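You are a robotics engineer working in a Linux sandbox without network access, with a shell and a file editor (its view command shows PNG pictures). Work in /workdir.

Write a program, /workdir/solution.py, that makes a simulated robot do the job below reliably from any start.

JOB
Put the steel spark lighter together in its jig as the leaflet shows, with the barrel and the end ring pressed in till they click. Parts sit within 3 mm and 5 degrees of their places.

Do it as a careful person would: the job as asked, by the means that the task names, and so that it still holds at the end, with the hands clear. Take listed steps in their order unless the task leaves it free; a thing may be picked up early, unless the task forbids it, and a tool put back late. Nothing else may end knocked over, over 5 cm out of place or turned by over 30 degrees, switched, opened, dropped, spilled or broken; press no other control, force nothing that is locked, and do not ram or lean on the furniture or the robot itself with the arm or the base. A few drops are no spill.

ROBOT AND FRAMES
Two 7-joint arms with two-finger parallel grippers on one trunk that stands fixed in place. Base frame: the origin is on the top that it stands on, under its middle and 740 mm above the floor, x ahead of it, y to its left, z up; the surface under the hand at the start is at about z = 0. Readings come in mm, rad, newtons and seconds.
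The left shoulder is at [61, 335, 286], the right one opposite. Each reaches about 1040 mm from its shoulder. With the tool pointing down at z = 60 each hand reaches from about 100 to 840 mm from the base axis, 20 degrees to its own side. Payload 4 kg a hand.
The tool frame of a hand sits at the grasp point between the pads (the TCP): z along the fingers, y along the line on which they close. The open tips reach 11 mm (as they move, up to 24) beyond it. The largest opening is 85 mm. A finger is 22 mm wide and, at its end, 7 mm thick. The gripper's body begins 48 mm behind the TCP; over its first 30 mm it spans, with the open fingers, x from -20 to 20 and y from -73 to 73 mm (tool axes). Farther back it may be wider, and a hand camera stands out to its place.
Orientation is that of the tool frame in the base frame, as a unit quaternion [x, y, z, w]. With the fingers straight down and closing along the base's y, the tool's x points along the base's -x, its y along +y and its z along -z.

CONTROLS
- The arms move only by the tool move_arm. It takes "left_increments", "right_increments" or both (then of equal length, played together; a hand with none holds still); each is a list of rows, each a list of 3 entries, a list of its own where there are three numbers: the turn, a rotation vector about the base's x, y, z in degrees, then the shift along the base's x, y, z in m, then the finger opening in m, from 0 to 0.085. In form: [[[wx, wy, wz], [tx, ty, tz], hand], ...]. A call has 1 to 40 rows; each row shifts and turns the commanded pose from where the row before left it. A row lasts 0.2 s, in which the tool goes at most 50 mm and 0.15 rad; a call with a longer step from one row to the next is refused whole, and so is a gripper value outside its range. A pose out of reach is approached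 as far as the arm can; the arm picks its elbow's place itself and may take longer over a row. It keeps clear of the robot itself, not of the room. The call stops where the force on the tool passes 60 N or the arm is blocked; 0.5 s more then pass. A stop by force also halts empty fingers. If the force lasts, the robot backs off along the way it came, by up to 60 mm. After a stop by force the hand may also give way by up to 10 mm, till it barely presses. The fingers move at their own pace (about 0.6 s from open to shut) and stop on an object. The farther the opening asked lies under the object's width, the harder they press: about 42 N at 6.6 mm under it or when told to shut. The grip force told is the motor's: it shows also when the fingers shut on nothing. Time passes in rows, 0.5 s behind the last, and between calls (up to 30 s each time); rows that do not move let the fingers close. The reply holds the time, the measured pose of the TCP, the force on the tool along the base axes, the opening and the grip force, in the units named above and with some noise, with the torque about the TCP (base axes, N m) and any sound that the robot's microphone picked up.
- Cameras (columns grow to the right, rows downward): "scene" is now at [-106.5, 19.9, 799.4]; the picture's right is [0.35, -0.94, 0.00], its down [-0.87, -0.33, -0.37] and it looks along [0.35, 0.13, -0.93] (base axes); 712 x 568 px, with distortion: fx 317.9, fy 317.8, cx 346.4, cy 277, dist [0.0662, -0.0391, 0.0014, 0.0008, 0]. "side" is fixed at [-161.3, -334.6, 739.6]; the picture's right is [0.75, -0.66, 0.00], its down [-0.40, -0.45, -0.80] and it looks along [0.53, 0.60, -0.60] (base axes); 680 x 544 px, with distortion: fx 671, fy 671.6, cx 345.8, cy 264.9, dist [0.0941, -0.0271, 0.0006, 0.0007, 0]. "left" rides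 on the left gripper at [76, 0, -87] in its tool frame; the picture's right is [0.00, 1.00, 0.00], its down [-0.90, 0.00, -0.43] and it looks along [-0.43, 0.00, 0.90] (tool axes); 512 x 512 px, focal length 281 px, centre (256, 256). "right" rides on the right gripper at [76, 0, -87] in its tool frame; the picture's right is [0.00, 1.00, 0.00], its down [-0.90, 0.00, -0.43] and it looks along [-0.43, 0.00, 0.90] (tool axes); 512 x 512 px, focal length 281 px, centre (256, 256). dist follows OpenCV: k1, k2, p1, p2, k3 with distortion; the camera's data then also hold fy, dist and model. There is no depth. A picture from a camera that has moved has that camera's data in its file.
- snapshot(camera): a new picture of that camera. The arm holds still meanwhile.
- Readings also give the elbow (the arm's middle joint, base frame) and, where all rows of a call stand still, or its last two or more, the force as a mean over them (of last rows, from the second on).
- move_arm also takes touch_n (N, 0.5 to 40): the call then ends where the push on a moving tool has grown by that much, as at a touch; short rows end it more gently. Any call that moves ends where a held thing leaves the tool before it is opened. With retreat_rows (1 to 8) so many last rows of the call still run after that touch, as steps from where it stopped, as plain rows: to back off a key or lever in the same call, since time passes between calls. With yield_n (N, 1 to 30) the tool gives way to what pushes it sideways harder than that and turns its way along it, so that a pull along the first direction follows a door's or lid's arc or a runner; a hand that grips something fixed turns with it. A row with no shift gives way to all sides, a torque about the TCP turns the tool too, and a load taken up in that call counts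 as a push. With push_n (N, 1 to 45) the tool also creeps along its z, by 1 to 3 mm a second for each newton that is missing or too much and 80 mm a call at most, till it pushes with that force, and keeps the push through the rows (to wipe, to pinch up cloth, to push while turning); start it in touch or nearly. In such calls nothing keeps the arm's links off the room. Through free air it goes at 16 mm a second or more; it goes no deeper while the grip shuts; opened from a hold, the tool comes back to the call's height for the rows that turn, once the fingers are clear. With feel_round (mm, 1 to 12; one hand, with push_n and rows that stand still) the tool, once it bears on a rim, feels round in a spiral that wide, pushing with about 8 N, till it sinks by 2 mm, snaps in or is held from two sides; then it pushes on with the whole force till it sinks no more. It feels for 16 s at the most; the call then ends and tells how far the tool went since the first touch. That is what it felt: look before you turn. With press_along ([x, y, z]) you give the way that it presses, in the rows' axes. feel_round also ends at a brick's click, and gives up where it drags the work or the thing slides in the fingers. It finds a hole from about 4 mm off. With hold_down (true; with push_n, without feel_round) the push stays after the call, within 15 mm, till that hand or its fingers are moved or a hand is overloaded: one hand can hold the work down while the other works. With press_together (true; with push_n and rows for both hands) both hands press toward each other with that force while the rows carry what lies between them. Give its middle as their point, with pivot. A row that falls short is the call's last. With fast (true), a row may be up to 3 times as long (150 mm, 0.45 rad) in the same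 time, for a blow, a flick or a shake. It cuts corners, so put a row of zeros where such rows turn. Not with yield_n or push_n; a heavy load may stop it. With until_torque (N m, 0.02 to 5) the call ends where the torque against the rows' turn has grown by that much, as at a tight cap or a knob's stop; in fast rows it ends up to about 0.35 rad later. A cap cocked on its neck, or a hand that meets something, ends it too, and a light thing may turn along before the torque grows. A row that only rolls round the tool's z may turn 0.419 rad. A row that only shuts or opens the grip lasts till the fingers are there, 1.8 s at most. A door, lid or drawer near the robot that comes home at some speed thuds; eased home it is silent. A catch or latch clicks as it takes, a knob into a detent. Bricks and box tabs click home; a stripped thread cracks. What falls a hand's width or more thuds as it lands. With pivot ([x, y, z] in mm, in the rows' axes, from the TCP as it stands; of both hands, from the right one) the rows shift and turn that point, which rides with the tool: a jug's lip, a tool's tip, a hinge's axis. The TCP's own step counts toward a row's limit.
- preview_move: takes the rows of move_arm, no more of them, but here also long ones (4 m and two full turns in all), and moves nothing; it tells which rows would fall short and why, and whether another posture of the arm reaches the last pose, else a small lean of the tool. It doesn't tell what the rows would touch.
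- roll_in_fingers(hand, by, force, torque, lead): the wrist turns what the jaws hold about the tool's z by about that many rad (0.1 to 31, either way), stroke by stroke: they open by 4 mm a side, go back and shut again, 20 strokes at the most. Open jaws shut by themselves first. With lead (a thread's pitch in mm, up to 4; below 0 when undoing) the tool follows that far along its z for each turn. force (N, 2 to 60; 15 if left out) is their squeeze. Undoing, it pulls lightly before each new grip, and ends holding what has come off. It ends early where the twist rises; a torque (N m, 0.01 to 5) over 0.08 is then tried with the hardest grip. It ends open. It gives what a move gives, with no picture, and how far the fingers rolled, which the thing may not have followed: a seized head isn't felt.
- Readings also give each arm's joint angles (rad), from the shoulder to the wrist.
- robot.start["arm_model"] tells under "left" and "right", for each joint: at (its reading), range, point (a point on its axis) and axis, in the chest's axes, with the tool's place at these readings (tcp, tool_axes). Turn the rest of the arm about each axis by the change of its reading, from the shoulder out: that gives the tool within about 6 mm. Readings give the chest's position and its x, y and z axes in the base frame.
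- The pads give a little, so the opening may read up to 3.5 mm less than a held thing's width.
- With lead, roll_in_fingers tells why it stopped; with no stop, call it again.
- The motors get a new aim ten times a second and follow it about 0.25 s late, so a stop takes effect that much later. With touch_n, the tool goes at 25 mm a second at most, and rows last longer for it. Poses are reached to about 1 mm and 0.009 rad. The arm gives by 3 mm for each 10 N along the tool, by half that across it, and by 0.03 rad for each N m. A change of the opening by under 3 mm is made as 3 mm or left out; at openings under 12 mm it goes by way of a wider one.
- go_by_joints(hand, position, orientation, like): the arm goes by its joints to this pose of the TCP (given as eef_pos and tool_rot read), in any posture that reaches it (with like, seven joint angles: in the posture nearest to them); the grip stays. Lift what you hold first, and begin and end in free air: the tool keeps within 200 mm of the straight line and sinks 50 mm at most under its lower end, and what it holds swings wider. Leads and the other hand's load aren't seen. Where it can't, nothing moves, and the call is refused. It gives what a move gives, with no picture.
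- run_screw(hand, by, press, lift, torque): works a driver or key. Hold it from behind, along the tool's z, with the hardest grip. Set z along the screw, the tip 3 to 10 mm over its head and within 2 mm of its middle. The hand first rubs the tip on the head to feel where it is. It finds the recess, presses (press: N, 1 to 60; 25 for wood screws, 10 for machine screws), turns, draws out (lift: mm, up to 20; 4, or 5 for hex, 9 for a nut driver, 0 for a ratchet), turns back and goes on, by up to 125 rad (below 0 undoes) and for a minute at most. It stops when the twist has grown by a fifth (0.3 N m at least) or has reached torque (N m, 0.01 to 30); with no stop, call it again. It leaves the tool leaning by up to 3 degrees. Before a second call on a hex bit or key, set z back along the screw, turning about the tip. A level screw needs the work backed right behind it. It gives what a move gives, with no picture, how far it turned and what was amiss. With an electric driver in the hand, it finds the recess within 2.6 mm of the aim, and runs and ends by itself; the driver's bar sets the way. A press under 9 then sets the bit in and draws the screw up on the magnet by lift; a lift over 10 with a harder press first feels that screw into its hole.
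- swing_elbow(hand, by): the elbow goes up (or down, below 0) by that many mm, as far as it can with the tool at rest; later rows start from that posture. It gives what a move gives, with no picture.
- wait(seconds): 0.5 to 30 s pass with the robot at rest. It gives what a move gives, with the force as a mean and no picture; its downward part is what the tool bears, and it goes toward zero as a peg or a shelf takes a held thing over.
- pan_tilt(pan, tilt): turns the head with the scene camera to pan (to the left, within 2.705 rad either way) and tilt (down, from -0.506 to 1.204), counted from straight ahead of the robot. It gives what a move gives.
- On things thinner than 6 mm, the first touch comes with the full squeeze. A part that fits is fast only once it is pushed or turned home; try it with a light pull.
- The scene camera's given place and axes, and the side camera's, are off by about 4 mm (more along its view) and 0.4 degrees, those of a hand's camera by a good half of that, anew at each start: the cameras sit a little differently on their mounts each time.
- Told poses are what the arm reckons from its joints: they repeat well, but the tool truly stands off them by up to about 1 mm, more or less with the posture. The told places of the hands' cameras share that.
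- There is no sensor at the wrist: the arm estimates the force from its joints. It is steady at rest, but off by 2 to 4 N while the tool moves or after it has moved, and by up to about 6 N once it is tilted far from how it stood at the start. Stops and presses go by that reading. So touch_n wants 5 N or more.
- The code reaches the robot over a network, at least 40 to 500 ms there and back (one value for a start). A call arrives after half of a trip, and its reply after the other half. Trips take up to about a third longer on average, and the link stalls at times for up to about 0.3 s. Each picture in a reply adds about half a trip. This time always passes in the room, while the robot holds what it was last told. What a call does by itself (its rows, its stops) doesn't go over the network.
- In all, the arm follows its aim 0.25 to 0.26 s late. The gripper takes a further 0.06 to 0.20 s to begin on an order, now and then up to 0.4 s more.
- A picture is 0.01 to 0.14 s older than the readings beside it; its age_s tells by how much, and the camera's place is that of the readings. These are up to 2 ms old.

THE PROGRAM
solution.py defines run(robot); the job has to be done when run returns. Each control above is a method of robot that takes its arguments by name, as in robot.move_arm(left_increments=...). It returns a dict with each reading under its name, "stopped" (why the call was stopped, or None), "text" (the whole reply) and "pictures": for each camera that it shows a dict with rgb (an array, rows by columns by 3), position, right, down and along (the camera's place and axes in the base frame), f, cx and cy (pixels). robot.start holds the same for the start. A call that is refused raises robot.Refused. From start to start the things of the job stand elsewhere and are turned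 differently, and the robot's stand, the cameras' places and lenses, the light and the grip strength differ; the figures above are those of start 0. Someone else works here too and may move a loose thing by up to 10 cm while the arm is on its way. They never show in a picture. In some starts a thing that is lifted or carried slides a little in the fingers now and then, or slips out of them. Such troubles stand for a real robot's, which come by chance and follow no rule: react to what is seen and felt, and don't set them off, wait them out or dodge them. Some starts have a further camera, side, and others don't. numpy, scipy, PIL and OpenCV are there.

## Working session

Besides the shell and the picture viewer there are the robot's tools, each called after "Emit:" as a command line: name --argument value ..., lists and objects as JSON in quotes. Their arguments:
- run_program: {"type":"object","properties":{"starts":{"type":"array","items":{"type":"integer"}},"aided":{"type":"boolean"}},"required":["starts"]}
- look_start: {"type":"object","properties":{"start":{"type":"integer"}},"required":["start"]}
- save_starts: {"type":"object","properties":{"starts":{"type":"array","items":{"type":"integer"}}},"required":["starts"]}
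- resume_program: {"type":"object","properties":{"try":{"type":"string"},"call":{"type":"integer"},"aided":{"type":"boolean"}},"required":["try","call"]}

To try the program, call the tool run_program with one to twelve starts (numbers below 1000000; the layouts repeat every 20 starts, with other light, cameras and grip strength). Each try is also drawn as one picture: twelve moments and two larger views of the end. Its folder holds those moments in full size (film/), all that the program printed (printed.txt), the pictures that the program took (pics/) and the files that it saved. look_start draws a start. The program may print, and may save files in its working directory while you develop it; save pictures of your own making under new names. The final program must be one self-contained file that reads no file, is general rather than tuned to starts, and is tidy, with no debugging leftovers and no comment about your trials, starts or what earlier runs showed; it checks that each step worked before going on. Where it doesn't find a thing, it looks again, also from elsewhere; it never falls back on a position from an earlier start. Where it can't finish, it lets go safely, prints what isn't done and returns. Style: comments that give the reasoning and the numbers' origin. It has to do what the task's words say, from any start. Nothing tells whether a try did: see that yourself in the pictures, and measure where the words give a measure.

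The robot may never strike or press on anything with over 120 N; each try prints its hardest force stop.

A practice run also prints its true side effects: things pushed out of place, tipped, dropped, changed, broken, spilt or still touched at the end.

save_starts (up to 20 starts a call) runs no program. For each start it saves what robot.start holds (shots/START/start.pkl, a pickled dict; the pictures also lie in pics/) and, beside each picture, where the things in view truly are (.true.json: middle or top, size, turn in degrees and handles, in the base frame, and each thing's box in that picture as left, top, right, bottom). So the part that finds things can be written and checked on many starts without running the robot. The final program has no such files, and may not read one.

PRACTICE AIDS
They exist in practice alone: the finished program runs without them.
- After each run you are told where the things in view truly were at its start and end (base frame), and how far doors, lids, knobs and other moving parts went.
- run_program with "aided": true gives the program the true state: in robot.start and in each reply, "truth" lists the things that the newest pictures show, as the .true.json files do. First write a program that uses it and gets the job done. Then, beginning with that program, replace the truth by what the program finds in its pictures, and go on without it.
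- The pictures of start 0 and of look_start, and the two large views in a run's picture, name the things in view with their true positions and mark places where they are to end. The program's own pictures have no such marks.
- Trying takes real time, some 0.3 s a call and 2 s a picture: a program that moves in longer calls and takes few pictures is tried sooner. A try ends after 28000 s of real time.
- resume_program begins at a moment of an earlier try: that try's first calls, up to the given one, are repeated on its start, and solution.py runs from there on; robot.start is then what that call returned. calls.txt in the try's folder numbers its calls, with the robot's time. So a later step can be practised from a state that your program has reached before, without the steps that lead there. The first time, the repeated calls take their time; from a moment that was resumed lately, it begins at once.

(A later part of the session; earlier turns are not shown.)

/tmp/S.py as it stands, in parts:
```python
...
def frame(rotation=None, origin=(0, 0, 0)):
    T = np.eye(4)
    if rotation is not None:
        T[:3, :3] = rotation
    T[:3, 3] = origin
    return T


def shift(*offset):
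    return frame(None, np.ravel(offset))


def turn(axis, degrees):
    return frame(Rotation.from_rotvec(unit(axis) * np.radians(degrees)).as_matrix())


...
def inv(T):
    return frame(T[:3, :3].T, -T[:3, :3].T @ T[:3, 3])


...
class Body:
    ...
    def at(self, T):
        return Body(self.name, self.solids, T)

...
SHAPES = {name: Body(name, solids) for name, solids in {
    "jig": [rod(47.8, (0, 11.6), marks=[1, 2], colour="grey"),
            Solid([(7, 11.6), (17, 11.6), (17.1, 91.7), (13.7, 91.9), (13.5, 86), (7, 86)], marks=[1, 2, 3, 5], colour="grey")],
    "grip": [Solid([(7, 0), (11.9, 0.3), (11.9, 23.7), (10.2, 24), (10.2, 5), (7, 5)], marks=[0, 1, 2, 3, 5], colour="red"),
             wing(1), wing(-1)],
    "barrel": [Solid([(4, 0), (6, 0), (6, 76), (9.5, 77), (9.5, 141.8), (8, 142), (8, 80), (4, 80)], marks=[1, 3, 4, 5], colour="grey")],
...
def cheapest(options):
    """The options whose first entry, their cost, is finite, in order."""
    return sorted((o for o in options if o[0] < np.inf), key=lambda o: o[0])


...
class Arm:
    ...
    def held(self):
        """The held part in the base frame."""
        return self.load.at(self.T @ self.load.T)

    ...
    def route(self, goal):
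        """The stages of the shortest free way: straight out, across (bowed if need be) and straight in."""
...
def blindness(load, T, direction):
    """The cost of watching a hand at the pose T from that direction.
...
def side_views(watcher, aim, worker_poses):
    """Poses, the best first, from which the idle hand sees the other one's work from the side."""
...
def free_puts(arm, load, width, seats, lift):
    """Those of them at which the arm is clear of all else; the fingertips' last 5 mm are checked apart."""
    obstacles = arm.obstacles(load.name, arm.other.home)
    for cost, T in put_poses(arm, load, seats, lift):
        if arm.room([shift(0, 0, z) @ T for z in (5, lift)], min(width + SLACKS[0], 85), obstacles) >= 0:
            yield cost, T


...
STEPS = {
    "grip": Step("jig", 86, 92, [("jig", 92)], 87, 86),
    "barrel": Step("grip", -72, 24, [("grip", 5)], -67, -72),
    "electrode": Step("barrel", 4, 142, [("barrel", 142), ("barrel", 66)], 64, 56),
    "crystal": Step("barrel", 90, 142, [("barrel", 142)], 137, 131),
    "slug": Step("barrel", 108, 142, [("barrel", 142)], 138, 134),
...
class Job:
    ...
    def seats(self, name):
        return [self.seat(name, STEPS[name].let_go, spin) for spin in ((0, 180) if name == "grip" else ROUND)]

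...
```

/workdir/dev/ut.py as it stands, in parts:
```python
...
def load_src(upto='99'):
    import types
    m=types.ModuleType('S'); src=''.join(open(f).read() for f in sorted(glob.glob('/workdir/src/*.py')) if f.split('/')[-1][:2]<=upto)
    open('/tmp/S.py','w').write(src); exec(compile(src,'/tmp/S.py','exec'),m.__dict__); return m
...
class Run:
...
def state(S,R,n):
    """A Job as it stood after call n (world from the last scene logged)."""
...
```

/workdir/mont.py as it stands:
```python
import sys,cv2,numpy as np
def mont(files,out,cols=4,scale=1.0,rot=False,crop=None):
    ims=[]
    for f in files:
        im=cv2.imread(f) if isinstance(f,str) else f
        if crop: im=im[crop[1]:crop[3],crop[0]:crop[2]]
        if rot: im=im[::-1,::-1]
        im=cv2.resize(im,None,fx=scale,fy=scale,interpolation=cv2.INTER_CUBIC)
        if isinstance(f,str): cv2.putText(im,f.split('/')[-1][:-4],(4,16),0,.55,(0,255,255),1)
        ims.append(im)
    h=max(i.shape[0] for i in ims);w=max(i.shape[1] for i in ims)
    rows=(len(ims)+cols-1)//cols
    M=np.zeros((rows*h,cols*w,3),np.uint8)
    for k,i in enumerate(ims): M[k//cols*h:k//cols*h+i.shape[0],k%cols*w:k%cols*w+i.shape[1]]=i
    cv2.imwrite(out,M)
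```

Emit:
run_program --starts '[133,126]' --aided true

```text
start 133: the program ran to its end; ended at 651 s after 331 calls; force stops 0; side effects: sg ring is still touched; picture: runs/027_start133/film.png
truly, at the start (base frame, mm): finger grip middle [274.0, 151.0, 23.0], turned 165.0 degrees; long electrode middle [368.0, 228.0, 54.0], turned -90.0 degrees; piezo crystal middle [200.0, -136.0, 20.0], turned -117.0 degrees; striker slug middle [455.0, 41.0, 7.0], turned 84.0 degrees; push plunger middle [396.0, -158.0, 37.0], turned -43.0 degrees; steel barrel middle [367.0, 168.0, 82.0], turned -90.0 degrees; end ring middle [434.0, 108.0, 12.0], turned 154.0 degrees; spark lighter leaflet middle [565.0, 70.0, 133.0], turned -90.0 degrees; upright jig middle [315.0, 70.0, 57.0], turned -90.0 degrees; spark lighter board middle [305.0, 70.0, 28.0], turned -90.0 degrees
truly, at the end (base frame, mm): finger grip middle [315.0, 70.0, 109.0], turned -90.0 degrees; long electrode middle [314.0, 70.0, 72.0], turned -119.0 degrees; piezo crystal middle [314.0, 70.0, 124.0], turned -96.0 degrees; striker slug middle [314.0, 70.0, 140.0], turned -48.0 degrees; push plunger middle [315.0, 69.0, 173.0], turned 1.0 degrees; steel barrel middle [315.0, 70.0, 96.0], turned -135.0 degrees; end ring middle [346.0, -529.0, 291.0], turned -23.0 degrees
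itch 0 gap 18.8
#104 t234  gate ('grip', 5) True h -70.9 F [ 1.4 -1.  -0.1] looks 1
#108 t239  sight barrel h -70.6 off [-0.24 -0.03] tilt 0.1 wing -1.0 sup [0.57 0.53 0.52] e[-1.2 -1.1  1.1]/0
#116 t254  sight barrel h -71.2 off [ 0.2  -0.19] tilt 0.0 wing -1.1 sup [0.57 0.52 0.53] e[-0.1 -1.2  1.6]/0
#116 t254  press barrel ['heard: snap']
#121 t266 inspect electrode left [368. 228.  54.] tilt 1 e[ 0.3  0.4 -0.5]/1
#128 t285  pick right cost 1.2 lean 1 pitch 0 gap 14.0
#139 t307  gate ('barrel', 142) True h 135.3 F [ 2.1 -0.6  0.8] looks 1
#148 t320  gate ('barrel', 66) True h 63.9 F [ 3.4 -1.  -2.1] looks 2
#156 t335  bore electrode True 0.105
#161 t348 inspect crystal left [ 201. -136.   20.] tilt 0 e[0.6 0.2 0. ]/0
#167 t362  pick left cost 0.1 lean 0 pitch 0 gap 14.0
#179 t383  gate ('barrel', 142) True h 136.7 F [-0.4  1.3  0.2] looks 2
#187 t398  bore crystal True 0.347
#195 t416 inspect slug right [455.  39.   7.] tilt 0 e[-0.2 -1.5 -0.5]/180
#201 t432  pick right cost 2.8 lean 10 pitch 10 gap 14.0
#216 t459  gate ('barrel', 142) False h 142.2 F [ 0.9 -0.6  0.6] looks 2
#224 t468  gate ('barrel', 142) True h 137.0 F [ 0.  -0.1 -0.2] looks 2
#232 t483  bore slug True 0.000
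#237 t496 inspect plunger left [ 397. -158.   38.] tilt 0 e[0.6 0.  1. ]/0
#243 t509  pick left cost 0.0 lean 0 pitch 0 gap 10.8
#259 t539  gate ('barrel', 142) True h 122.1 F [-0.8 -0.3 10.1] looks 2
#263 t547  sight plunger h 122.3 off [-0.1  -0.39] tilt 1.0 wing 0.3 sup [0.59 0.55 0.51 0.61] e[ 0.5 -0.   0.6]/1
#271 t562  sight plunger h 120.6 off [-0.03 -0.47] tilt 0.5 wing 0.4 sup [0.57 0.55 0.55 0.59] e[-0.1 -0.  -0. ]/1
#271 t562  press plunger []
#279 t582 inspect ring right [433. 107.  12.] tilt 38 e[-1.1 -0.7  0.1]/36
#285 t598  pick right cost 3.2 lean 3 pitch 35 gap 24.4
Setback with the ring: the other hand can't get a view of the jig.
Setback with the ring: it found no way there; nothing moved.
Setback with the ring: it found no way there; nothing moved.
Setback with the ring: it found no way there; nothing moved.
Setback with the ring: it found no way there; nothing moved.
Setback with the ring: it found no way there; nothing moved.
Setback with the ring: it found no way there; nothing moved.
Setback with the ring: it found no way there; nothing moved.
Not done: the ring couldn't be put in its place. Not in the jig: ring.
While clearing away: it found no way there; nothing moved.
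While clearing away: it found no way there; nothing moved.
END t=650 calls=331 cpu=70

start 126: the program ran to its end; ended at 843 s after 432 calls; force stops 0; side effects: none; picture: runs/027_start126/film.png
truly, at the start (base frame, mm): finger grip middle [144.0, 125.0, 23.0], turned -83.0 degrees; long electrode middle [318.0, 78.0, 54.0], turned -90.0 degrees; piezo crystal middle [143.0, -203.0, 20.0], turned 161.0 degrees; striker slug middle [322.0, -355.0, 18.0], turned -177.0 degrees; push plunger middle [262.0, -375.0, 26.0], turned -146.0 degrees; steel barrel middle [317.0, 18.0, 82.0], turned -90.0 degrees; end ring middle [163.0, -92.0, 17.0], turned -14.0 degrees; spark lighter leaflet middle [517.0, -150.0, 133.0], turned -90.0 degrees; upright jig middle [265.0, -80.0, 57.0], turned -90.0 degrees; gas stove board middle [455.0, -80.0, 753.0], turned -90.0 degrees; spark lighter board middle [255.0, -80.0, 28.0], turned -90.0 degrees
truly, at the end (base frame, mm): finger grip middle [265.0, -81.0, 109.0], turned -90.0 degrees; long electrode middle [265.0, -82.0, 72.0], turned -126.0 degrees; piezo crystal middle [265.0, -81.0, 124.0], turned 88.0 degrees; striker slug middle [265.0, -82.0, 140.0], turned -160.0 degrees; push plunger middle [265.0, -82.0, 173.0], turned -89.0 degrees; steel barrel middle [265.0, -81.0, 96.0], turned -59.0 degrees; end ring middle [265.0, -81.0, 165.0], turned -1.0 degrees
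 63.4 F [-0.8 -0.3  0.4] looks 2
#249 t506  bore electrode True 0.098
#254 t518 inspect crystal left [ 144. -203.   20.] tilt 0 e[0.9 0.1 0.4]/0
#260 t531  pick left cost 0.9 lean 0 pitch 0 gap 13.5
#274 t554  gate ('barrel', 142) True h 135.9 F [0.6 1.7 0.3] looks 2
#282 t568  bore crystal True 0.521
#287 t578 inspect slug right [ 323. -356.   18.] tilt 0 e[ 0.6 -1.4 -0.1]/0
#295 t597  pick left cost 2.7 lean 10 pitch 10 gap 13.5
#309 t620  gate ('barrel', 142) True h 138.2 F [-0.8  0.2  1.6] looks 2
#317 t634  bore slug True 0.000
#323 t645 inspect plunger right [ 262. -377.   26.] tilt 0 e[ 0.5 -1.6  0.5]/0
#331 t667  pick left cost 2.5 lean 10 pitch 10 gap 10.8
#346 t694  gate ('barrel', 142) True h 123.7 F [-0.4  0.8 11.8] looks 2
#350 t702  sight plunger h 123.0 off [-0.35  2.17] tilt 3.5 wing 2.2 sup [0.55 0.51 0.46 0.49] e[-0.9  0.5 -0.7]/0
#357 t715  sight plunger h 123.1 off [-0.39  2.28] tilt 3.6 wing 2.2 sup [0.58 0.52 0.53 0.53] e[-0.8  0.4  0.1]/0
#365 t729  sight plunger h 121.4 off [-0.59  2.58] tilt 4.8 wing 2.3 sup [0.58 0.5  0.55 0.55] e[-0.5  1.3  0.1]/2
#365 t729  press plunger []
#371 t742 inspect ring left [164. -92.  18.] tilt 0 e[ 0.6 -0.2  0.9]/0
#378 t756  pick left cost 1.5 lean 0 pitch 0 gap 24.8
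#389 t778  gate ('plunger', 168) True h 160.6 F [-1.   1.5  1.6] looks 1
#394 t786  gate ('barrel', 142) True h 135.2 F [0.4 1.7 5.1] looks 1
#398 t790  sight ring h 135.3 off [-0.61  0.52] tilt 0.5 wing 1.8 sup [0.55 0.49 0.51 0.58 0.71] e[-0.3 -0.   0.3]/0
#406 t807  sight ring h 134.7 off [-0.85  1.1 ] tilt 1.0 wing 1.9 sup [0.58 0.46 0.5  0.45 0.67] e[-1.1  0.   0.7]/0
#406 t807  press ring ['heard: snap']
#408 t807  sight grip h 85.8 off [ 0.08 -0.5 ] tilt 0.6 wing 2.0 sup [0.57 0.48 0.46 0.68 0.46] e[-1.4 -0.7 -0.3]/0
#416 t822  sight grip h 85.6 off [-0.02 -0.49] tilt 0.7 wing 0.2 sup [0.57 0.49 0.55 0.68 0.49] e[-0.2 -0.8 -0.5]/0
#416 t822  straighten looks 2 wing 0.2
#418 t822  sight grip h 85.5 off [ 0.09 -0.4 ] tilt 0.9 wing 0.2 sup [0.57 0.49 0.56 0.67 0.48] e[-0.2 -0.9 -0.6]/0
#420 t822  sight barrel h -71.9 off [ 0.68 -0.19] tilt 0.0 wing 0.3 sup [0.56 0.49 0.55 0.7  0.49] e[ 0.4 -1.2 -0.5]/0
#422 t822  sight plunger h 120.8 off [-2.26 -0.43] tilt 1.9 wing 0.4 sup [0.57 0.49 0.5  0.68 0.56] e[-1.1 -0.2 -0.7]/1
#424 t822  sight ring h 134.5 off [-0.57  0.8 ] tilt 0.8 wing 0.2 sup [0.58 0.48 0.52 0.54 0.66] e[-0.2 -0.4  0.5]/0
The lighter is put together, and the barrel and the ring have clicked.
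END t=843 calls=432 cpu=95
```

```bash
cd /workdir; export OMP_NUM_THREADS=1; cat runs/027_start133/printed.txt | head -20; cat calls.py; python calls.py runs/027_start133 279 331 2>&1 | cut -c1-230
```

```text
#43 t98 survey 2 missing []
#50 t114 inspect grip right [273. 150.  23.] tilt 0 e[-0.7 -1.2 -0.4]/0
#57 t130  pick right cost 0.4 lean 0 pitch 0 gap 24.0
#69 t157  gate ('jig', 92) True h 87.1 F [1.6 0.9 2.8] looks 1
#73 t161  sight grip h 86.3 off [ 0.26 -0.43] tilt 0.1 wing 0.1 sup [0.58 0.47] e[-1.2 -1.1  0.3]/0
#81 t178 inspect barrel left [368. 168.  82.] tilt 0 e[ 0.6  0.  -0.1]/0
#88 t198  pick right cost 0.3 lean 0 pitch 0 gap 18.8
#104 t234  gate ('grip', 5) True h -70.9 F [ 1.4 -1.  -0.1] looks 1
#108 t239  sight barrel h -70.6 off [-0.24 -0.03] tilt 0.1 wing -1.0 sup [0.57 0.53 0.52] e[-1.2 -1.1  1.1]/0
#116 t254  sight barrel h -71.2 off [ 0.2  -0.19] tilt 0.0 wing -1.1 sup [0.57 0.52 0.53] e[-0.1 -1.2  1.6]/0
#116 t254  press barrel ['heard: snap']
#121 t266 inspect electrode left [368. 228.  54.] tilt 1 e[ 0.3  0.4 -0.5]/1
#128 t285  pick right cost 1.2 lean 1 pitch 0 gap 14.0
#139 t307  gate ('barrel', 142) True h 135.3 F [ 2.1 -0.6  0.8] looks 1
#148 t320  gate ('barrel', 66) True h 63.9 F [ 3.4 -1.  -2.1] looks 2
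#156 t335  bore electrode True 0.105
#161 t348 inspect crystal left [ 201. -136.   20.] tilt 0 e[0.6 0.2 0. ]/0
#167 t362  pick left cost 0.1 lean 0 pitch 0 gap 14.0
#179 t383  gate ('barrel', 142) True h 136.7 F [-0.4  1.3  0.2] looks 2
#187 t398  bore crystal True 0.347
from dev.ut import *
S=load_src(); R=Run(S,sys.argv[1]); lo,hi=int(sys.argv[2]),int(sys.argv[3]); last={}
for e in R.L:
    if e[0]!='call' or 'left_eef_pos' not in e[4]: continue
    rep=e[4]
    if lo<=e[1]<=hi:
        side=[s for s in('left','right') if s+'_increments' in e[3]]
        if side:
            s=side[0]; rows=e[3][s+'_increments']; d=np.sum([r[1] for r in rows],0)*1000; w=np.sum([r[0] for r in rows],0)
            p=np.array(rep[s+'_eef_pos']); p0=np.array(last[s+'_eef_pos'])
            print(e[1],'t%.1f'%rep['clock'],s[0],len(rows),'ask',d,'w',w.round(1),'err',p-p0-d,'p',p,'F',rep[s+'_force'],'gap',rep[s+'_finger_gap'],{k:v for k,v in e[3].items() if 'incr' not in k},'STOP' if rep['stopped'] else '')
        else: print(e[1],'t%.1f'%rep['clock'],e[2],e[3])
    last=rep
280 t589.5 r 8 ask [ 55.87  29.92 -67.96] w [ 0.5  2.8 18.5] err [-0.17 -0.02  0.56] p [440.5 107.1  67.1] F [1.7, -1.7, -1.1] gap 40.8 {} 
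282 t591.7 r 6 ask [  0.07  -0.41 -16.  ] w [0. 0. 0.] err [-0.77  0.31 -0.9 ] p [439.8 107.   50.2] F [1.8, -1.8, 0.1] gap 40.8 {} 
283 t594.4 r 10 ask [  0.15  -0.07 -19.99] w [0. 0. 0.] err [ 0.65 -0.43 -0.11] p [440.6 106.5  30.1] F [0.3, -1.5, 1.2] gap 40.8 {'touch_n': 7} 
284 t596.0 r 3 ask [0. 0. 0.] w [0. 0. 0.] err [0.  0.  0.2] p [440.6 106.5  30.3] F [1.1, -1.2, 1.3] gap 24.4 {} 
285 t598.1 r 7 ask [ 0.  0. 20.] w [-0.  0. -0.] err [-0.6  0.6  0.3] p [440.  107.1  50.6] F [0.4, -0.9, -2.8] gap 24.4 {} 
286 t601.8 r 14 ask [-63.94 -16.31 146.12] w [-14.2 -13.8 -28.6] err [ 0.14 -0.29  0.18] p [376.2  90.5 196.9] F [2.9, -1.0, -2.9] gap 24.4 {} 
287 t604.3 r 9 ask [-63.88 -16.33  51.07] w [ -9.1 -21.4 -25.8] err [ 0.08 -0.57  0.43] p [312.4  73.6 248.4] F [0.8, -3.1, 0.8] gap 24.4 {} 
288 t606.0 l 1 ask [0. 0. 0.] w [ 0.  0. -0.] err [0. 0. 0.] p [339.4 529.7 310.5] F [0.3, -1.5, 1.1] gap 85.2 {} 
289 t608.2 r 8 ask [ 0.  0. 50.] w [0. 0. 0.] err [0.  0.6 0.5] p [312.2  74.  298.4] F [0.8, -2.2, -2.1] gap 24.4 {} 
290 t611.6 r 13 ask [   9.2  -201.33    3.97] w [ 19.8 -11.1 -34.9] err [-0.3  -0.47 -0.67] p [ 321.1 -127.8  301.7] F [0.0, 0.6, -0.8] gap 24.4 {} 
291 t614.6 r 12 ask [   9.33 -201.22    4.06] w [ 16.1  -4.6 -38.1] err [-0.23  0.32  0.14] p [ 330.2 -328.7  305.9] F [-0.3, 0.2, -1.0] gap 24.4 {} 
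292 t617.9 r 13 ask [   9.35 -201.32    4.01] w [ 12.2   2.4 -39.7] err [ 0.45  0.52 -0.21] p [ 340.  -529.5  309.7] F [0.9, 0.1, -1.6] gap 24.4 {} 
293 t619.5 swing_elbow {'hand': 'right', 'by': 23.9189361747126}
295 t620.6 l 1 ask [0. 0. 0.] w [ 0.  0. -0.] err [ 0.   0.  -0.1] p [339.4 529.7 310.4] F [0.3, -1.8, 1.1] gap 85.2 {} 
296 t621.4 r 1 ask [0. 0. 0.] w [0. 0. 0.] err [0. 0. 0.] p [ 340.  -529.4  309.7] F [1.0, -1.2, -2.2] gap 24.4 {} 
297 t624.6 l 12 ask [ -27.33 -310.49   32.7 ] w [-0.1 -0.1  0.1] err [ 0.13 -0.21 -0.7 ] p [312.2 219.  342.5] F [-0.8, 0.3, 1.6] gap 85.2 {} 
300 t625.9 l 1 ask [0. 0. 0.] w [0. 0. 0.] err [0.  0.1 0.1] p [312.2 219.1 342.6] F [-0.8, 0.5, 1.4] gap 85.2 {} 
301 t626.8 r 1 ask [0. 0. 0.] w [0. 0. 0.] err [0. 0. 0.] p [ 340.  -529.4  309.7] F [1.0, -1.2, -2.3] gap 24.4 {} 
302 t628.1 l 3 ask [0.05 0.15 0.18] w [-0.  -0.1  0.1] err [-0.05 -0.15 -0.18] p [312.2 219.1 342.6] F [-0.7, 0.1, 1.8] gap 85.2 {} 
305 t629.4 l 1 ask [0. 0. 0.] w [0. 0. 0.] err [0. 0. 0.] p [312.2 219.1 342.6] F [-0.8, 0.2, 1.5] gap 85.2 {} 
306 t630.3 r 1 ask [0. 0. 0.] w [0. 0. 0.] err [0. 0. 0.] p [ 340.  -529.4  309.7] F [0.9, -1.3, -2.3] gap 24.4 {} 
307 t631.6 l 3 ask [0.05 0.13 0.16] w [-0.  -0.1 -0.2] err [-0.05 -0.13 -0.16] p [312.2 219.2 342.6] F [-0.8, -0.1, 1.4] gap 85.2 {} 
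310 t633.0 l 1 ask [0. 0. 0.] w [ 0.  0. -0.] err [ 0.  -0.1  0. ] p [312.2 219.1 342.6] F [-1.0, -0.1, 1.3] gap 85.2 {} 
311 t633.9 r 1 ask [0. 0. 0.] w [0. 0. 0.] err [0. 0. 0.] p [ 340.  -529.4  309.7] F [0.9, -1.3, -2.3] gap 24.4 {} 
312 t635.2 l 3 ask [0.05 0.11 0.16] w [-0.  -0.1  0.1] err [-0.05 -0.21 -0.16] p [312.2 219.1 342.6] F [-0.9, -0.2, 1.4] gap 85.2 {} 
315 t636.5 l 1 ask [0. 0. 0.] w [ 0.  0. -0.] err [0.  0.1 0. ] p [312.2 219.2 342.6] F [-0.8, 0.0, 1.5] gap 85.2 {} 
316 t637.4 r 1 ask [0. 0. 0.] w [0. 0. 0.] err [0. 0. 0.] p [ 340.  -529.4  309.7] F [1.0, -1.2, -2.3] gap 24.4 {} 
317 t638.6 l 3 ask [0.05 0.1  0.16] w [-0.  -0.1  0.1] err [-0.05 -0.   -0.16] p [312.2 219.2 342.6] F [-0.7, -0.2, 1.4] gap 85.2 {} 
320 t640.0 l 1 ask [0. 0. 0.] w [ 0.  0. -0.] err [ 0.  -0.1  0. ] p [312.2 219.1 342.6] F [-0.7, -0.1, 1.5] gap 85.2 {} 
321 t640.9 r 1 ask [0. 0. 0.] w [0. 0. 0.] err [0. 0. 0.] p [ 340.  -529.4  309.7] F [1.0, -1.3, -2.3] gap 24.4 {} 
322 t642.1 l 3 ask [0.05 0.11 0.16] w [-0.  -0.1  0.1] err [-0.55  0.69  0.64] p [311.7 220.  343.4] F [-0.4, 0.6, 1.8] gap 85.2 {} 
325 t643.5 l 1 ask [0. 0. 0.] w [ 0.  0. -0.] err [ 0.2 -0.1 -0.1] p [311.9 219.9 343.3] F [-0.5, 0.5, 1.9] gap 85.2 {} 
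326 t644.4 r 1 ask [0. 0. 0.] w [0. 0. 0.] err [0. 0. 0.] p [ 340.  -529.4  309.7] F [0.9, -1.3, -2.3] gap 24.4 {} 
327 t648.4 l 12 ask [ 27.91 310.37 -33.13] w [-0.1  0.2 -0.2] err [ 0.29  0.03 -0.27] p [340.1 530.3 309.9] F [-0.8, -0.5, 1.5] gap 85.2 {} 
329 t649.4 l 1 ask [0. 0. 0.] w [0. 0. 0.] err [ 0.  -0.4  0.2] p [340.1 529.9 310.1] F [-0.8, -0.5, 1.4] gap 85.2 {} 
330 t650.3 r 1 ask [0. 0. 0.] w [0. 0. 0.] err [0. 0. 0.] p [ 340.  -529.4  309.7] F [0.9, -1.4, -2.3] gap 24.4 {} 
```

View /workdir/runs/027_start133/film.png

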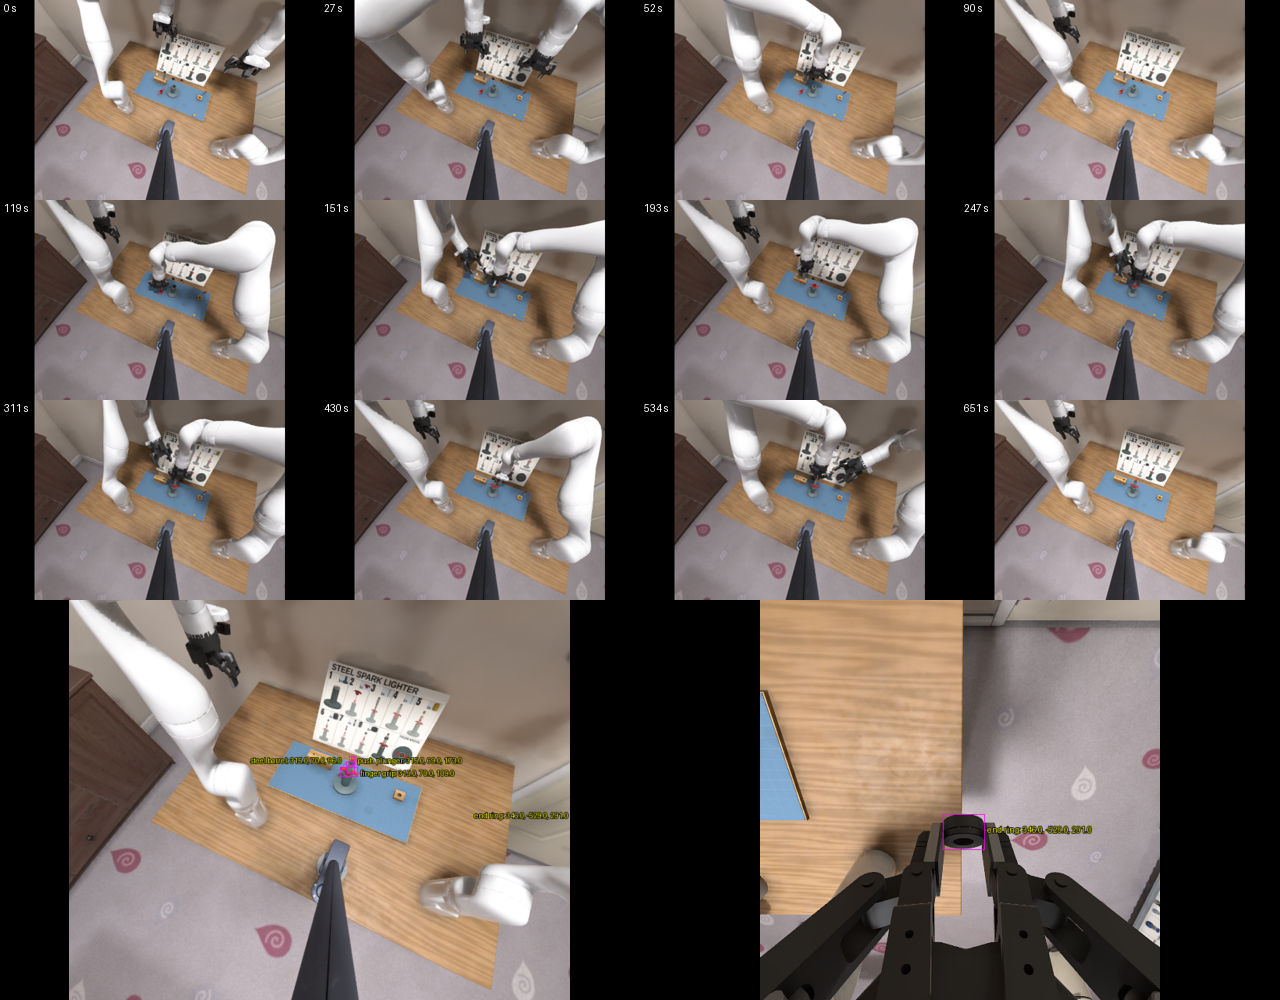

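```bash
cd /workdir; export OMP_NUM_THREADS=1; cat dev/ut.py; python - <<'E'
from dev.ut import *
import pickle
S=load_src(); R=Run(S,'027_start133')
for e in R.L:
    if e[0]=='call' and 'left_eef_pos' in e[4] and 274<=e[1]<=296 and e[2]!='snapshot':
        print(e[1],e[2],np.degrees(e[4]['right_joint angles']).round(0),e[4]['right_elbow'],e[4]['right_eef_pos'])
st=pickle.load(open('shots/1000/start.pkl','rb'))
for s in ('left','right'):
    print(s,[np.degrees(j['range']).round(0) for j in st['arm_model'][s]['joints']] if isinstance(st['arm_model'][s],dict) and 'joints' in st['arm_model'][s] else st['arm_model'][s])
E
grep -l go_by_joints runs/*/calls.txt | head -30; grep -h go_by_joints runs/02*/calls.txt | cut -c1-150 | head -30
```

```text
import glob,json,pickle,sys
import numpy as np,cv2
from mont import mont
np.set_printoptions(precision=2,suppress=True,linewidth=170)
def load_src(upto='99'):
    import types
    m=types.ModuleType('S'); src=''.join(open(f).read() for f in sorted(glob.glob('/workdir/src/*.py')) if f.split('/')[-1][:2]<=upto)
    open('/tmp/S.py','w').write(src); exec(compile(src,'/tmp/S.py','exec'),m.__dict__); return m
def pic(path):
    d=json.load(open(path[:-4]+'.json')); d['rgb']=cv2.imread(path)[:,:,::-1].copy(); return d
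def overlay(S,view,bodies,tag='',size=420,margin=10,fixed=(),rot=True,plain=False,centre=None,half=None):
    P=np.vstack([view.project(b.skin(5)) for b in bodies]); c=(P.min(0)+P.max(0))/2; h=(P.max(0)-P.min(0)).max()/2+margin
    if centre is not None: c=np.array(centre,float)
    if half is not None: h=half
    s=size/(2*h); M=np.array([[s,0,size/2-s*c[0]],[0,s,size/2-s*c[1]]])
    if rot: M=-M+[[0,0,size],[0,0,size]]
    im=cv2.warpAffine(np.ascontiguousarray(view.rgb[:,:,::-1]),M,(size,size),flags=cv2.INTER_CUBIC)
    im=(255*(im.clip(0,255)/255)**0.7).astype(np.uint8)
    if not plain:
      for b in bodies:
        t=S.Trace(view,b,[o for o in list(bodies)+list(fixed) if o is not b],2)
        if not t.count: continue
        m=t.match(np.zeros(t.count),.8).max(1)
        for p,w in zip(t.pixels@M[:,:2].T+M[:,2],m):
            cv2.circle(im,tuple(np.round(p*8).astype(int)),8,(0,255,0) if w>.35 else (255,0,255),-1,cv2.LINE_AA,3)
    cv2.putText(im,tag,(3,13),0,.45,(0,255,255),1)
    return im
class Run:
    def __init__(s,S,d):
        s.S=S; s.d=d if d.startswith('runs') else sorted(glob.glob(f'runs/*{d}'))[-1]; s.L=pickle.load(open(s.d+'/log.pkl','rb'))
        ns=[e[1] for e in s.L if e[0]=='call' and e[2]=='snapshot']
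        fs=[f for f in sorted(glob.glob(s.d+'/pics/*.png'),key=lambda f:int(f.split('/')[-1].split('_')[0])) if '/000_' not in f]
        s.files=dict(zip(ns,fs)); s.truth=([e[1] for e in s.L if e[0]=='truth'] or [None])[-1]
    def file(s,n): return s.files[n[0]] if n[0] else f'{s.d}/pics/000_{n[1]}.png'
    def body(s,b):
        S=s.S
        if b[0]=='hand': return S.Body('hand',S.hand_shape(int(round(b[3]))).solids[:b[2]],b[1])
        return S.SHAPES[b[0]].at(b[1].copy())
    def view(s,v):
        V=s.S.View(pic(s.file(v['n'])),screens=[s.body(b) for b in v['screens']]); V.T=v['T'].copy(); V.n=v['n']; return V
    def shots(s,tag,side=None): return [s.view(e[3]) for e in s.L if e[0]=='shot' and e[1]==tag and side in(None,e[2])]
def tomo(S,pairs,rs,zs,vis=True):
    """mean oriented edge strength on circles (r,z) of bodies; pairs=(view,body)"""
    a=np.linspace(0,2*np.pi,48,endpoint=False); Z,Rr,A=np.meshgrid(zs,rs,a,indexing='ij')
    P=np.stack([Rr*np.cos(A),Rr*np.sin(A),Z],-1).reshape(-1,3); Tn=np.stack([-np.sin(A),np.cos(A),0*A],-1).reshape(-1,3)
    acc=0
    for v,b in pairs:
        p=v.project(S.apply(b.T,P)); t=S.unit(v.project(S.apply(b.T,P+.1*Tn))-p)
        g=p.reshape(len(zs),-1,2); gx,gy=(S.sample(s,g).reshape(-1,3) for s in v.slopes); lev=S.sample(v.level,g).reshape(-1)
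        ac=np.linalg.norm(-gx*t[:,1:]+gy*t[:,:1],axis=1)/lev; al=np.linalg.norm(gx*t[:,:1]+gy*t[:,1:],axis=1)/lev
        acc=acc+np.sqrt(np.maximum(ac-al,0)).reshape(len(zs),len(rs),-1).mean(2)
    return acc/len(pairs)
def tomoimg(S,pairs,name,rr,zr,step=.2,px=24):
    rs=np.arange(*rr,step); zs=np.arange(*zr,step); m=tomo(S,pairs,rs,zs)
    from scipy.ndimage import maximum_filter
    pk=np.argwhere((m==maximum_filter(m,7))&(m>m.min()+.3*(m.max()-m.min())))
    print(name,'peaks',[(round(float(rs[j]),1),round(float(zs[i]),1),round(float(m[i,j]),2)) for i,j in sorted(pk,key=lambda q:-m[q[0],q[1]])[:9]])
    im=cv2.applyColorMap((255*(m-m.min())/(m.max()-m.min())).astype(np.uint8)[::-1],cv2.COLORMAP_INFERNO); im=cv2.resize(im,None,fx=px*step,fy=px*step,interpolation=cv2.INTER_CUBIC)
    for so in S.SHAPES[name].solids:
        if not so.y: cv2.polylines(im,[np.round(np.c_[(so.outline[:,0]-rs[0]+step/2)*px,(zs[-1]+step/2-so.outline[:,1])*px]).astype(np.int32)],True,(0,255,0),1)
    cv2.putText(im,name,(3,13),0,.45,(255,255,255),1); return im
def calibrated(S,R,side):
    J=np.array(R.truth['jig']['centre'])*[1,1,0]+[0,0,11]
    V=R.shots('calib',side)+R.shots('survey',side); jig=S.SHAPES['jig'].at(S.shift(J+[2,-2,0]))
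    s=S.fit(V,[(jig,S.looseness((5,5,.1),.05))],[(V,S.looseness((2,2,3),.3))],width=8)
    return S.inv(V[0].told)@V[0].T,jig,V,s[0],J
DATA=sorted(glob.glob('runs/009*')+glob.glob('runs/010*'))
def state(S,R,n):
    """A Job as it stood after call n (world from the last scene logged)."""
    class Rb: pass
    r=Rb(); r.start={}
    for e in R.L:
        if e[0]=='call' and e[1]<=n: r.start.update(e[4])
    J=S.Job(r); sc=[e for e in R.L if e[0]=='scene' and e[2]<=n][-1]
    for b in sc[4]: J.world[b[0]]=R.body(b)
    return J
def why(S,arm,goal):
    start=arm.aim; roll=arm.posture(start)[2]; joint=arm.sign*np.degrees(arm.read("joint angles")[6])
    swung=S.frame((S.swing(start[:3,2],goal[:3,2])@start)[:3,:3],goal[:3,3])
    spin=arm.posture(goal)[2]-(joint+S.wrap(roll-joint)+S.wrap(arm.posture(swung)[2]-roll))
    print('start',start[:3,3],'z',start[:3,2],'goal',goal[:3,3],'z',goal[:3,2],'spin %.0f roll %.0f joint %.0f -> %.0f'%(spin,roll,joint,arm.posture(goal)[2]))
    top=max(start[2,3],goal[2,3])
    for h in [None]+list(np.arange(top,max(top,420)+1,20)):
        A,B=(T if h is None else S.shift(0,0,h-T[2,3])@T for T in (start,goal)); ac=[A]+S.eased(A,B,spin,15)
        bad={b.name:round(float(arm.room(ac,85,[b],arm.load)),1) for b in arm.obstacles() if arm.room(ac,85,[b],arm.load)<11}
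        st=[arm.strain(T) for T in ac]; i=int(np.argmax(st)); T=ac[i]; e,w,r=arm.posture(T)
        print(h,'strain %.2f at %d/%d span %.0f bend %.0f roll %.0f tw %.0f'%(st[i],i,len(ac),np.linalg.norm(w-arm.shoulder),S.angle(w-e,T[:3,2]),r,S.angle(np.cross(e-arm.shoulder,w-e),np.cross(w-e,T[:3,2]))),bad)
274 move_arm [ 46.  33.  16.  91. -36.  61.  37.] [224.0, -167.0, 636.8] [395.9, 60.3, 179.5]
275 move_arm [ 51.  39.   8.  80. -19.  59.  70.] [232.4, -128.1, 613.1] [404.9, 110.8, 157.2]
276 move_arm [ 54.  49.   1.  63.  -1.  68. 106.] [249.1, -74.9, 561.9] [415.5, 162.3, 134.0]
278 move_arm [ 52.  38.   1.  86.  -1.  56. 109.] [223.8, -130.0, 618.0] [384.8, 77.2, 134.5]
280 move_arm [ 46.  51.  -4.  72.   1.  58. 129.] [292.8, -98.8, 549.1] [440.5, 107.1, 67.1]
282 move_arm [ 46.  53.  -4.  73.   2.  56. 129.] [297.1, -95.0, 541.9] [439.8, 107.0, 50.2]
283 move_arm [ 45.  54.  -5.  74.   2.  54. 129.] [303.1, -90.1, 531.8] [440.6, 106.5, 30.1]
284 move_arm [ 45.  54.  -5.  74.   2.  54. 130.] [304.8, -93.0, 531.9] [440.6, 106.5, 30.3]
285 move_arm [ 46.  52.  -3.  73.   0.  56. 130.] [296.0, -94.9, 542.9] [440.0, 107.1, 50.6]
286 move_arm [66. 41. 11. 69.  7. 80. 89.] [177.9, -76.0, 600.1] [376.2, 90.5, 196.9]
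287 move_arm [84. 43. 21. 66. 14. 94. 53.] [98.0, -45.1, 592.9] [312.4, 73.6, 248.4]
288 move_arm [84. 43. 21. 66. 14. 94. 53.] [98.0, -45.1, 592.9] [312.2, 73.4, 247.9]
289 move_arm [ 84.  41.  22.  60.  14. 101.  56.] [95.9, -54.1, 602.0] [312.2, 74.0, 298.4]
290 move_arm [ 84.  11.  33. 102.  16.  78.  24.] [75.0, -249.0, 699.1] [321.1, -127.8, 301.7]
291 move_arm [ 71. -14.  46. 116.  23.  74.   8.] [36.2, -424.0, 695.0] [330.2, -328.7, 305.9]
292 move_arm [ 76. -21.  92. 102.  21.  78.  12.] [36.0, -473.0, 681.0] [340.0, -529.5, 309.7]
293 swing_elbow [ 82. -10. 111. 102.  10.  75.  27.] [65.0, -399.9, 701.0] [340.0, -529.5, 309.8]
295 move_arm [ 82. -10. 111. 102.  10.  75.  27.] [65.0, -401.2, 701.1] [340.0, -529.4, 309.7]
296 move_arm [ 82. -10. 111. 102.  10.  75.  27.] [65.0, -401.2, 701.1] [340.0, -529.4, 309.7]
left {'at': [-0.20281, 0.08622, 0.40527, 1.64497, -0.03473, 1.41895, -2.52968], 'range': [[-3.05433, 3.05433], [-2.19911, 2.19911], [-3.05433, 3.05433], [0.03491, 2.53073], [-3.05433, 3.05433], [-2.04204, 2.04204], [-3.05433, 3.05433]], 'point': [[60.0, 330.0, -128.3], [58.9, 335.3, 0.0], [75.4, 345.2, 209.6], [96.8, 343.6, 419.0], [269.0, 456.7, 386.9], [354.8, 516.7, 370.7], [354.7, 516.3, 203.3]], 'axis': [[0.0, 0.0, -1.0], [-0.2014, 0.9795, 0.0], [0.0844, 0.0174, 0.9963], [-0.5699, 0.821, 0.034], [0.8089, 0.5678, -0.1529], [-0.5746, 0.8185, -0.0004], [-0.0012, -0.0013, -1.0]], 'slides': [False, False, False, False, False, False, False], 'tcp': [354.5, 516.1, 61.2], 'tool_axes': [[-1.0, -0.0001, 0.0012], [-0.0001, 1.0, -0.0013], [-0.0012, -0.0013, -1.0]]}
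right {'at': [0.82048, 0.37402, -0.00419, 1.30184, 0.00035, 1.46381, 2.3164], 'range': [[-3.05433, 3.05433], [-2.19911, 2.19911], [-3.05433, 3.05433], [0.03491, 2.53073], [-3.05433, 3.05433], [-2.04204, 2.04204], [-3.05433, 3.05433]], 'point': [[60.0, -330.0, -128.3], [63.9, -333.7, 0.0], [121.0, -281.8, 195.9], [168.8, -221.2, 391.7], [304.8, -64.7, 369.9], [376.2, 12.8, 358.8], [376.1, 13.3, 191.3]], 'axis': [[0.0, 0.0, 1.0], [-0.7315, 0.6819, 0.0], [-0.2492, -0.2673, -0.9308], [-0.7341, 0.679, 0.0015], [-0.6751, -0.7302, 0.1049], [-0.7342, 0.679, 0.0012], [-0.0004, -0.0022, 1.0]], 'slides': [False, False, False, False, False, False, False], 'tcp': [376.2, 13.6, 49.3], 'tool_axes': [[-1.0, 0.0007, -0.0004], [0.0007, 1.0, 0.0023], [0.0004, 0.0022, -1.0]]}
runs/019_start81/calls.txt
runs/019_start87/calls.txt
runs/023_start109/calls.txt
runs/025_start130/calls.txt
runs/025_start132/calls.txt
runs/026_start120/calls.txt
runs/026_start126/calls.txt
runs/026_start130/calls.txt
runs/027_start126/calls.txt
158 325.1 s go_by_joints
225 468.2 s go_by_joints
10 30.4 s go_by_joints
140 347.1 s go_by_joints
29 65.7 s go_by_joints
191 397.9 s go_by_joints
263 549.9 s go_by_joints
28 64.3 s go_by_joints
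29 66.2 s go_by_joints
40 97.7 s go_by_joints
189 377.8 s go_by_joints
10 30.3 s go_by_joints
29 65.3 s go_by_joints
39 95.8 s go_by_joints
```

```bash
cd /workdir; export OMP_NUM_THREADS=1; python - <<'E'
from dev.ut import *
import pickle,os
for f in sorted(glob.glob('runs/0[12]*/log.pkl')):
    try: L=pickle.load(open(f,'rb'))
    except Exception as x: continue
    last=None
    for e in L:
        if e[0]!='call' or 'left_eef_pos' not in e[4]: continue
        if e[2]=='go_by_joints':
            s=e[3]['hand']
            print(f[5:17],e[1],s,np.degrees(last[s+'_joint angles']).round(0),'->',np.degrees(e[4][s+'_joint angles']).round(0),last[s+'_finger_gap'],'dt %.1f'%(e[4]['clock']-last['clock']), e[4]['text'].split('\n')[0][:80])
        last=e[4]
E
sed -n 285,300p runs/027_start133/calls.txt
```

```text
019_start81/ 63 right [ 79. -10. 107.  98.  10.  79.  26.] -> [ 8.  5. 49. 98. -4. 79. 41.] 76.8 dt 4.1 clock: 179.4
019_start87/ 4 left [ 85.  -8. 116.  98.   7.  79.  30.] -> [ 6.  5. 46. 97. -4. 79. 41.] 85.2 dt 4.3 clock: 12.9
019_start87/ 19 left [ 78. -10. 107.  98.   9.  79.  27.] -> [ 7.  5. 48. 97. -4. 79. 41.] 85.2 dt 4.0 clock: 56.3
023_start109 158 right [-162.  -14. -110.   99.  -13.   77.   55.] -> [  2.   6.  42. 101.  -4.  74.  41.] 84.9 dt 8.0 clock: 325.1
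023_start109 225 right [ 77. -16.  99. 102.  16.  76.  18.] -> [  3.   6.  44. 101.  -4.  75.  42.] 84.9 dt 4.0 clock: 468.2
025_start130 10 right [-162.  -14. -109.   99.  -14.   77.   56.] -> [  1.   6.  41. 101.  -4.  74.  41.] 85.1 dt 8.2 clock: 30.4
025_start130 140 left [100.  -6. 134. 101.   5.  74.  33.] -> [  3.   6.  44. 101.  -5.  75.  42.] 85.1 dt 5.3 clock: 347.1
025_start132 29 left [ 82. -10. 110. 102.  11.  75.  26.] -> [  5.   6.  45. 101.  -4.  74.  41.] 85.0 dt 4.2 clock: 65.7
025_start132 191 right [-162.  -14. -110.   99.  -14.   77.   55.] -> [ -1.   6.  39. 101.  -4.  74.  41.] 85.0 dt 8.0 clock: 397.9
025_start132 263 right [ 85.  -9. 115. 102.   9.  75.  28.] -> [  5.   6.  46. 101.  -5.  75.  42.] 84.7 dt 4.4 clock: 549.9
026_start130 10 right [-162.  -14. -109.   99.  -14.   77.   56.] -> [  0.   6.  40. 101.  -4.  74.  41.] 85.1 dt 8.1 clock: 30.3
027_start126 29 left [ 82. -11. 111. 102.  10.  75.  26.] -> [  6.   6.  46. 101.  -4.  74.  42.] 85.2 dt 4.3 clock: 65.3
027_start126 39 right [-160.  -16. -106.   99.  -15.   77.   57.] -> [ -1.   6.  38. 101.  -4.  74.  40.] 85.2 dt 8.0 clock: 95.8
285 598.1 s move_arm
286 601.8 s move_arm
287 604.3 s move_arm
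288 606.0 s move_arm
289 608.2 s move_arm
290 611.6 s move_arm
291 614.6 s move_arm
292 617.9 s move_arm
293 619.5 s swing_elbow
294 620.6 s move_arm
295 621.4 s move_arm
296 624.6 s move_arm
297 624.7 s snapshot
298 625.9 s move_arm
299 626.8 s move_arm
300 628.1 s move_arm
```

```bash
cd /workdir; export OMP_NUM_THREADS=1; cat > t28.py <<'E'
from dev.ut import *
import itertools
S=load_src(); R=Run(S,'027_start133'); J=state(S,R,287)
sc=[e for e in R.L if e[0]=='scene' and e[2]<=287][-1]; print(sc[1],sc[2])
l,r=J.arms; rep=[e for e in R.L if e[0]=='call' and e[1]==285][0][4]
T0=S.frame(S.Rotation.from_quat(rep['right_tool_rot']).as_matrix(),rep['right_eef_pos'])
r.load=S.SHAPES['ring'].at(S.inv(T0)@sc[5][0][1]); r.width=25; J.placed=list(S.STEPS)[:-1]
print(r.T, r.held.tilt, r.held.foot)
step=S.STEPS['ring']; lift=step.mouth+S.HOVER-step.let_go
T=S.shift(0,0,-lift)@r.T
vs=list(S.side_views(l,J.world['barrel'].top,[T,r.T])); print(len(vs))
for V in vs[:8]:
    try: l.route(V); print('ok')
    except S.NoWay: print('noway',V[:3,3],V[:3,2])
easy = S.turn(S.Z, 65)[:3, 0]
for c,T in S.cheapest((cost + S.blindness(r.load, T, easy), T) for cost, T in S.free_puts(r, r.load, r.width, J.seats('ring'), lift)):
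    print('%.2f'%c,T[:3,2])
E
python t28.py
```

```text
pick 285
[[ -0.41   0.87   0.28 312.4 ]
 [  0.71   0.5   -0.5   73.6 ]
 [ -0.57  -0.    -0.82 248.4 ]
 [  0.     0.     0.     1.  ]] 0.18147479213438605 [314.92  69.07 223.38]
0
1.58 [ 0.29 -0.5  -0.82]
1.66 [-0.29  0.5  -0.82]
1.75 [-0.15  0.55 -0.82]
1.79 [-0.57  0.   -0.82]
1.82 [ 0.41 -0.41 -0.82]
1.85 [-0.41  0.41 -0.82]
1.90 [-0.55  0.15 -0.82]
1.94 [-0.5   0.29 -0.82]
2.09 [ 0.15 -0.55 -0.82]
2.34 [ 0.5  -0.29 -0.82]
2.61 [ 0.57 -0.   -0.82]
2.64 [ 0.55 -0.15 -0.82]
2.89 [-0.55 -0.15 -0.82]
3.10 [ 0.55  0.15 -0.82]
3.42 [ 0.    0.57 -0.82]
4.93 [ 0.5   0.29 -0.82]
```

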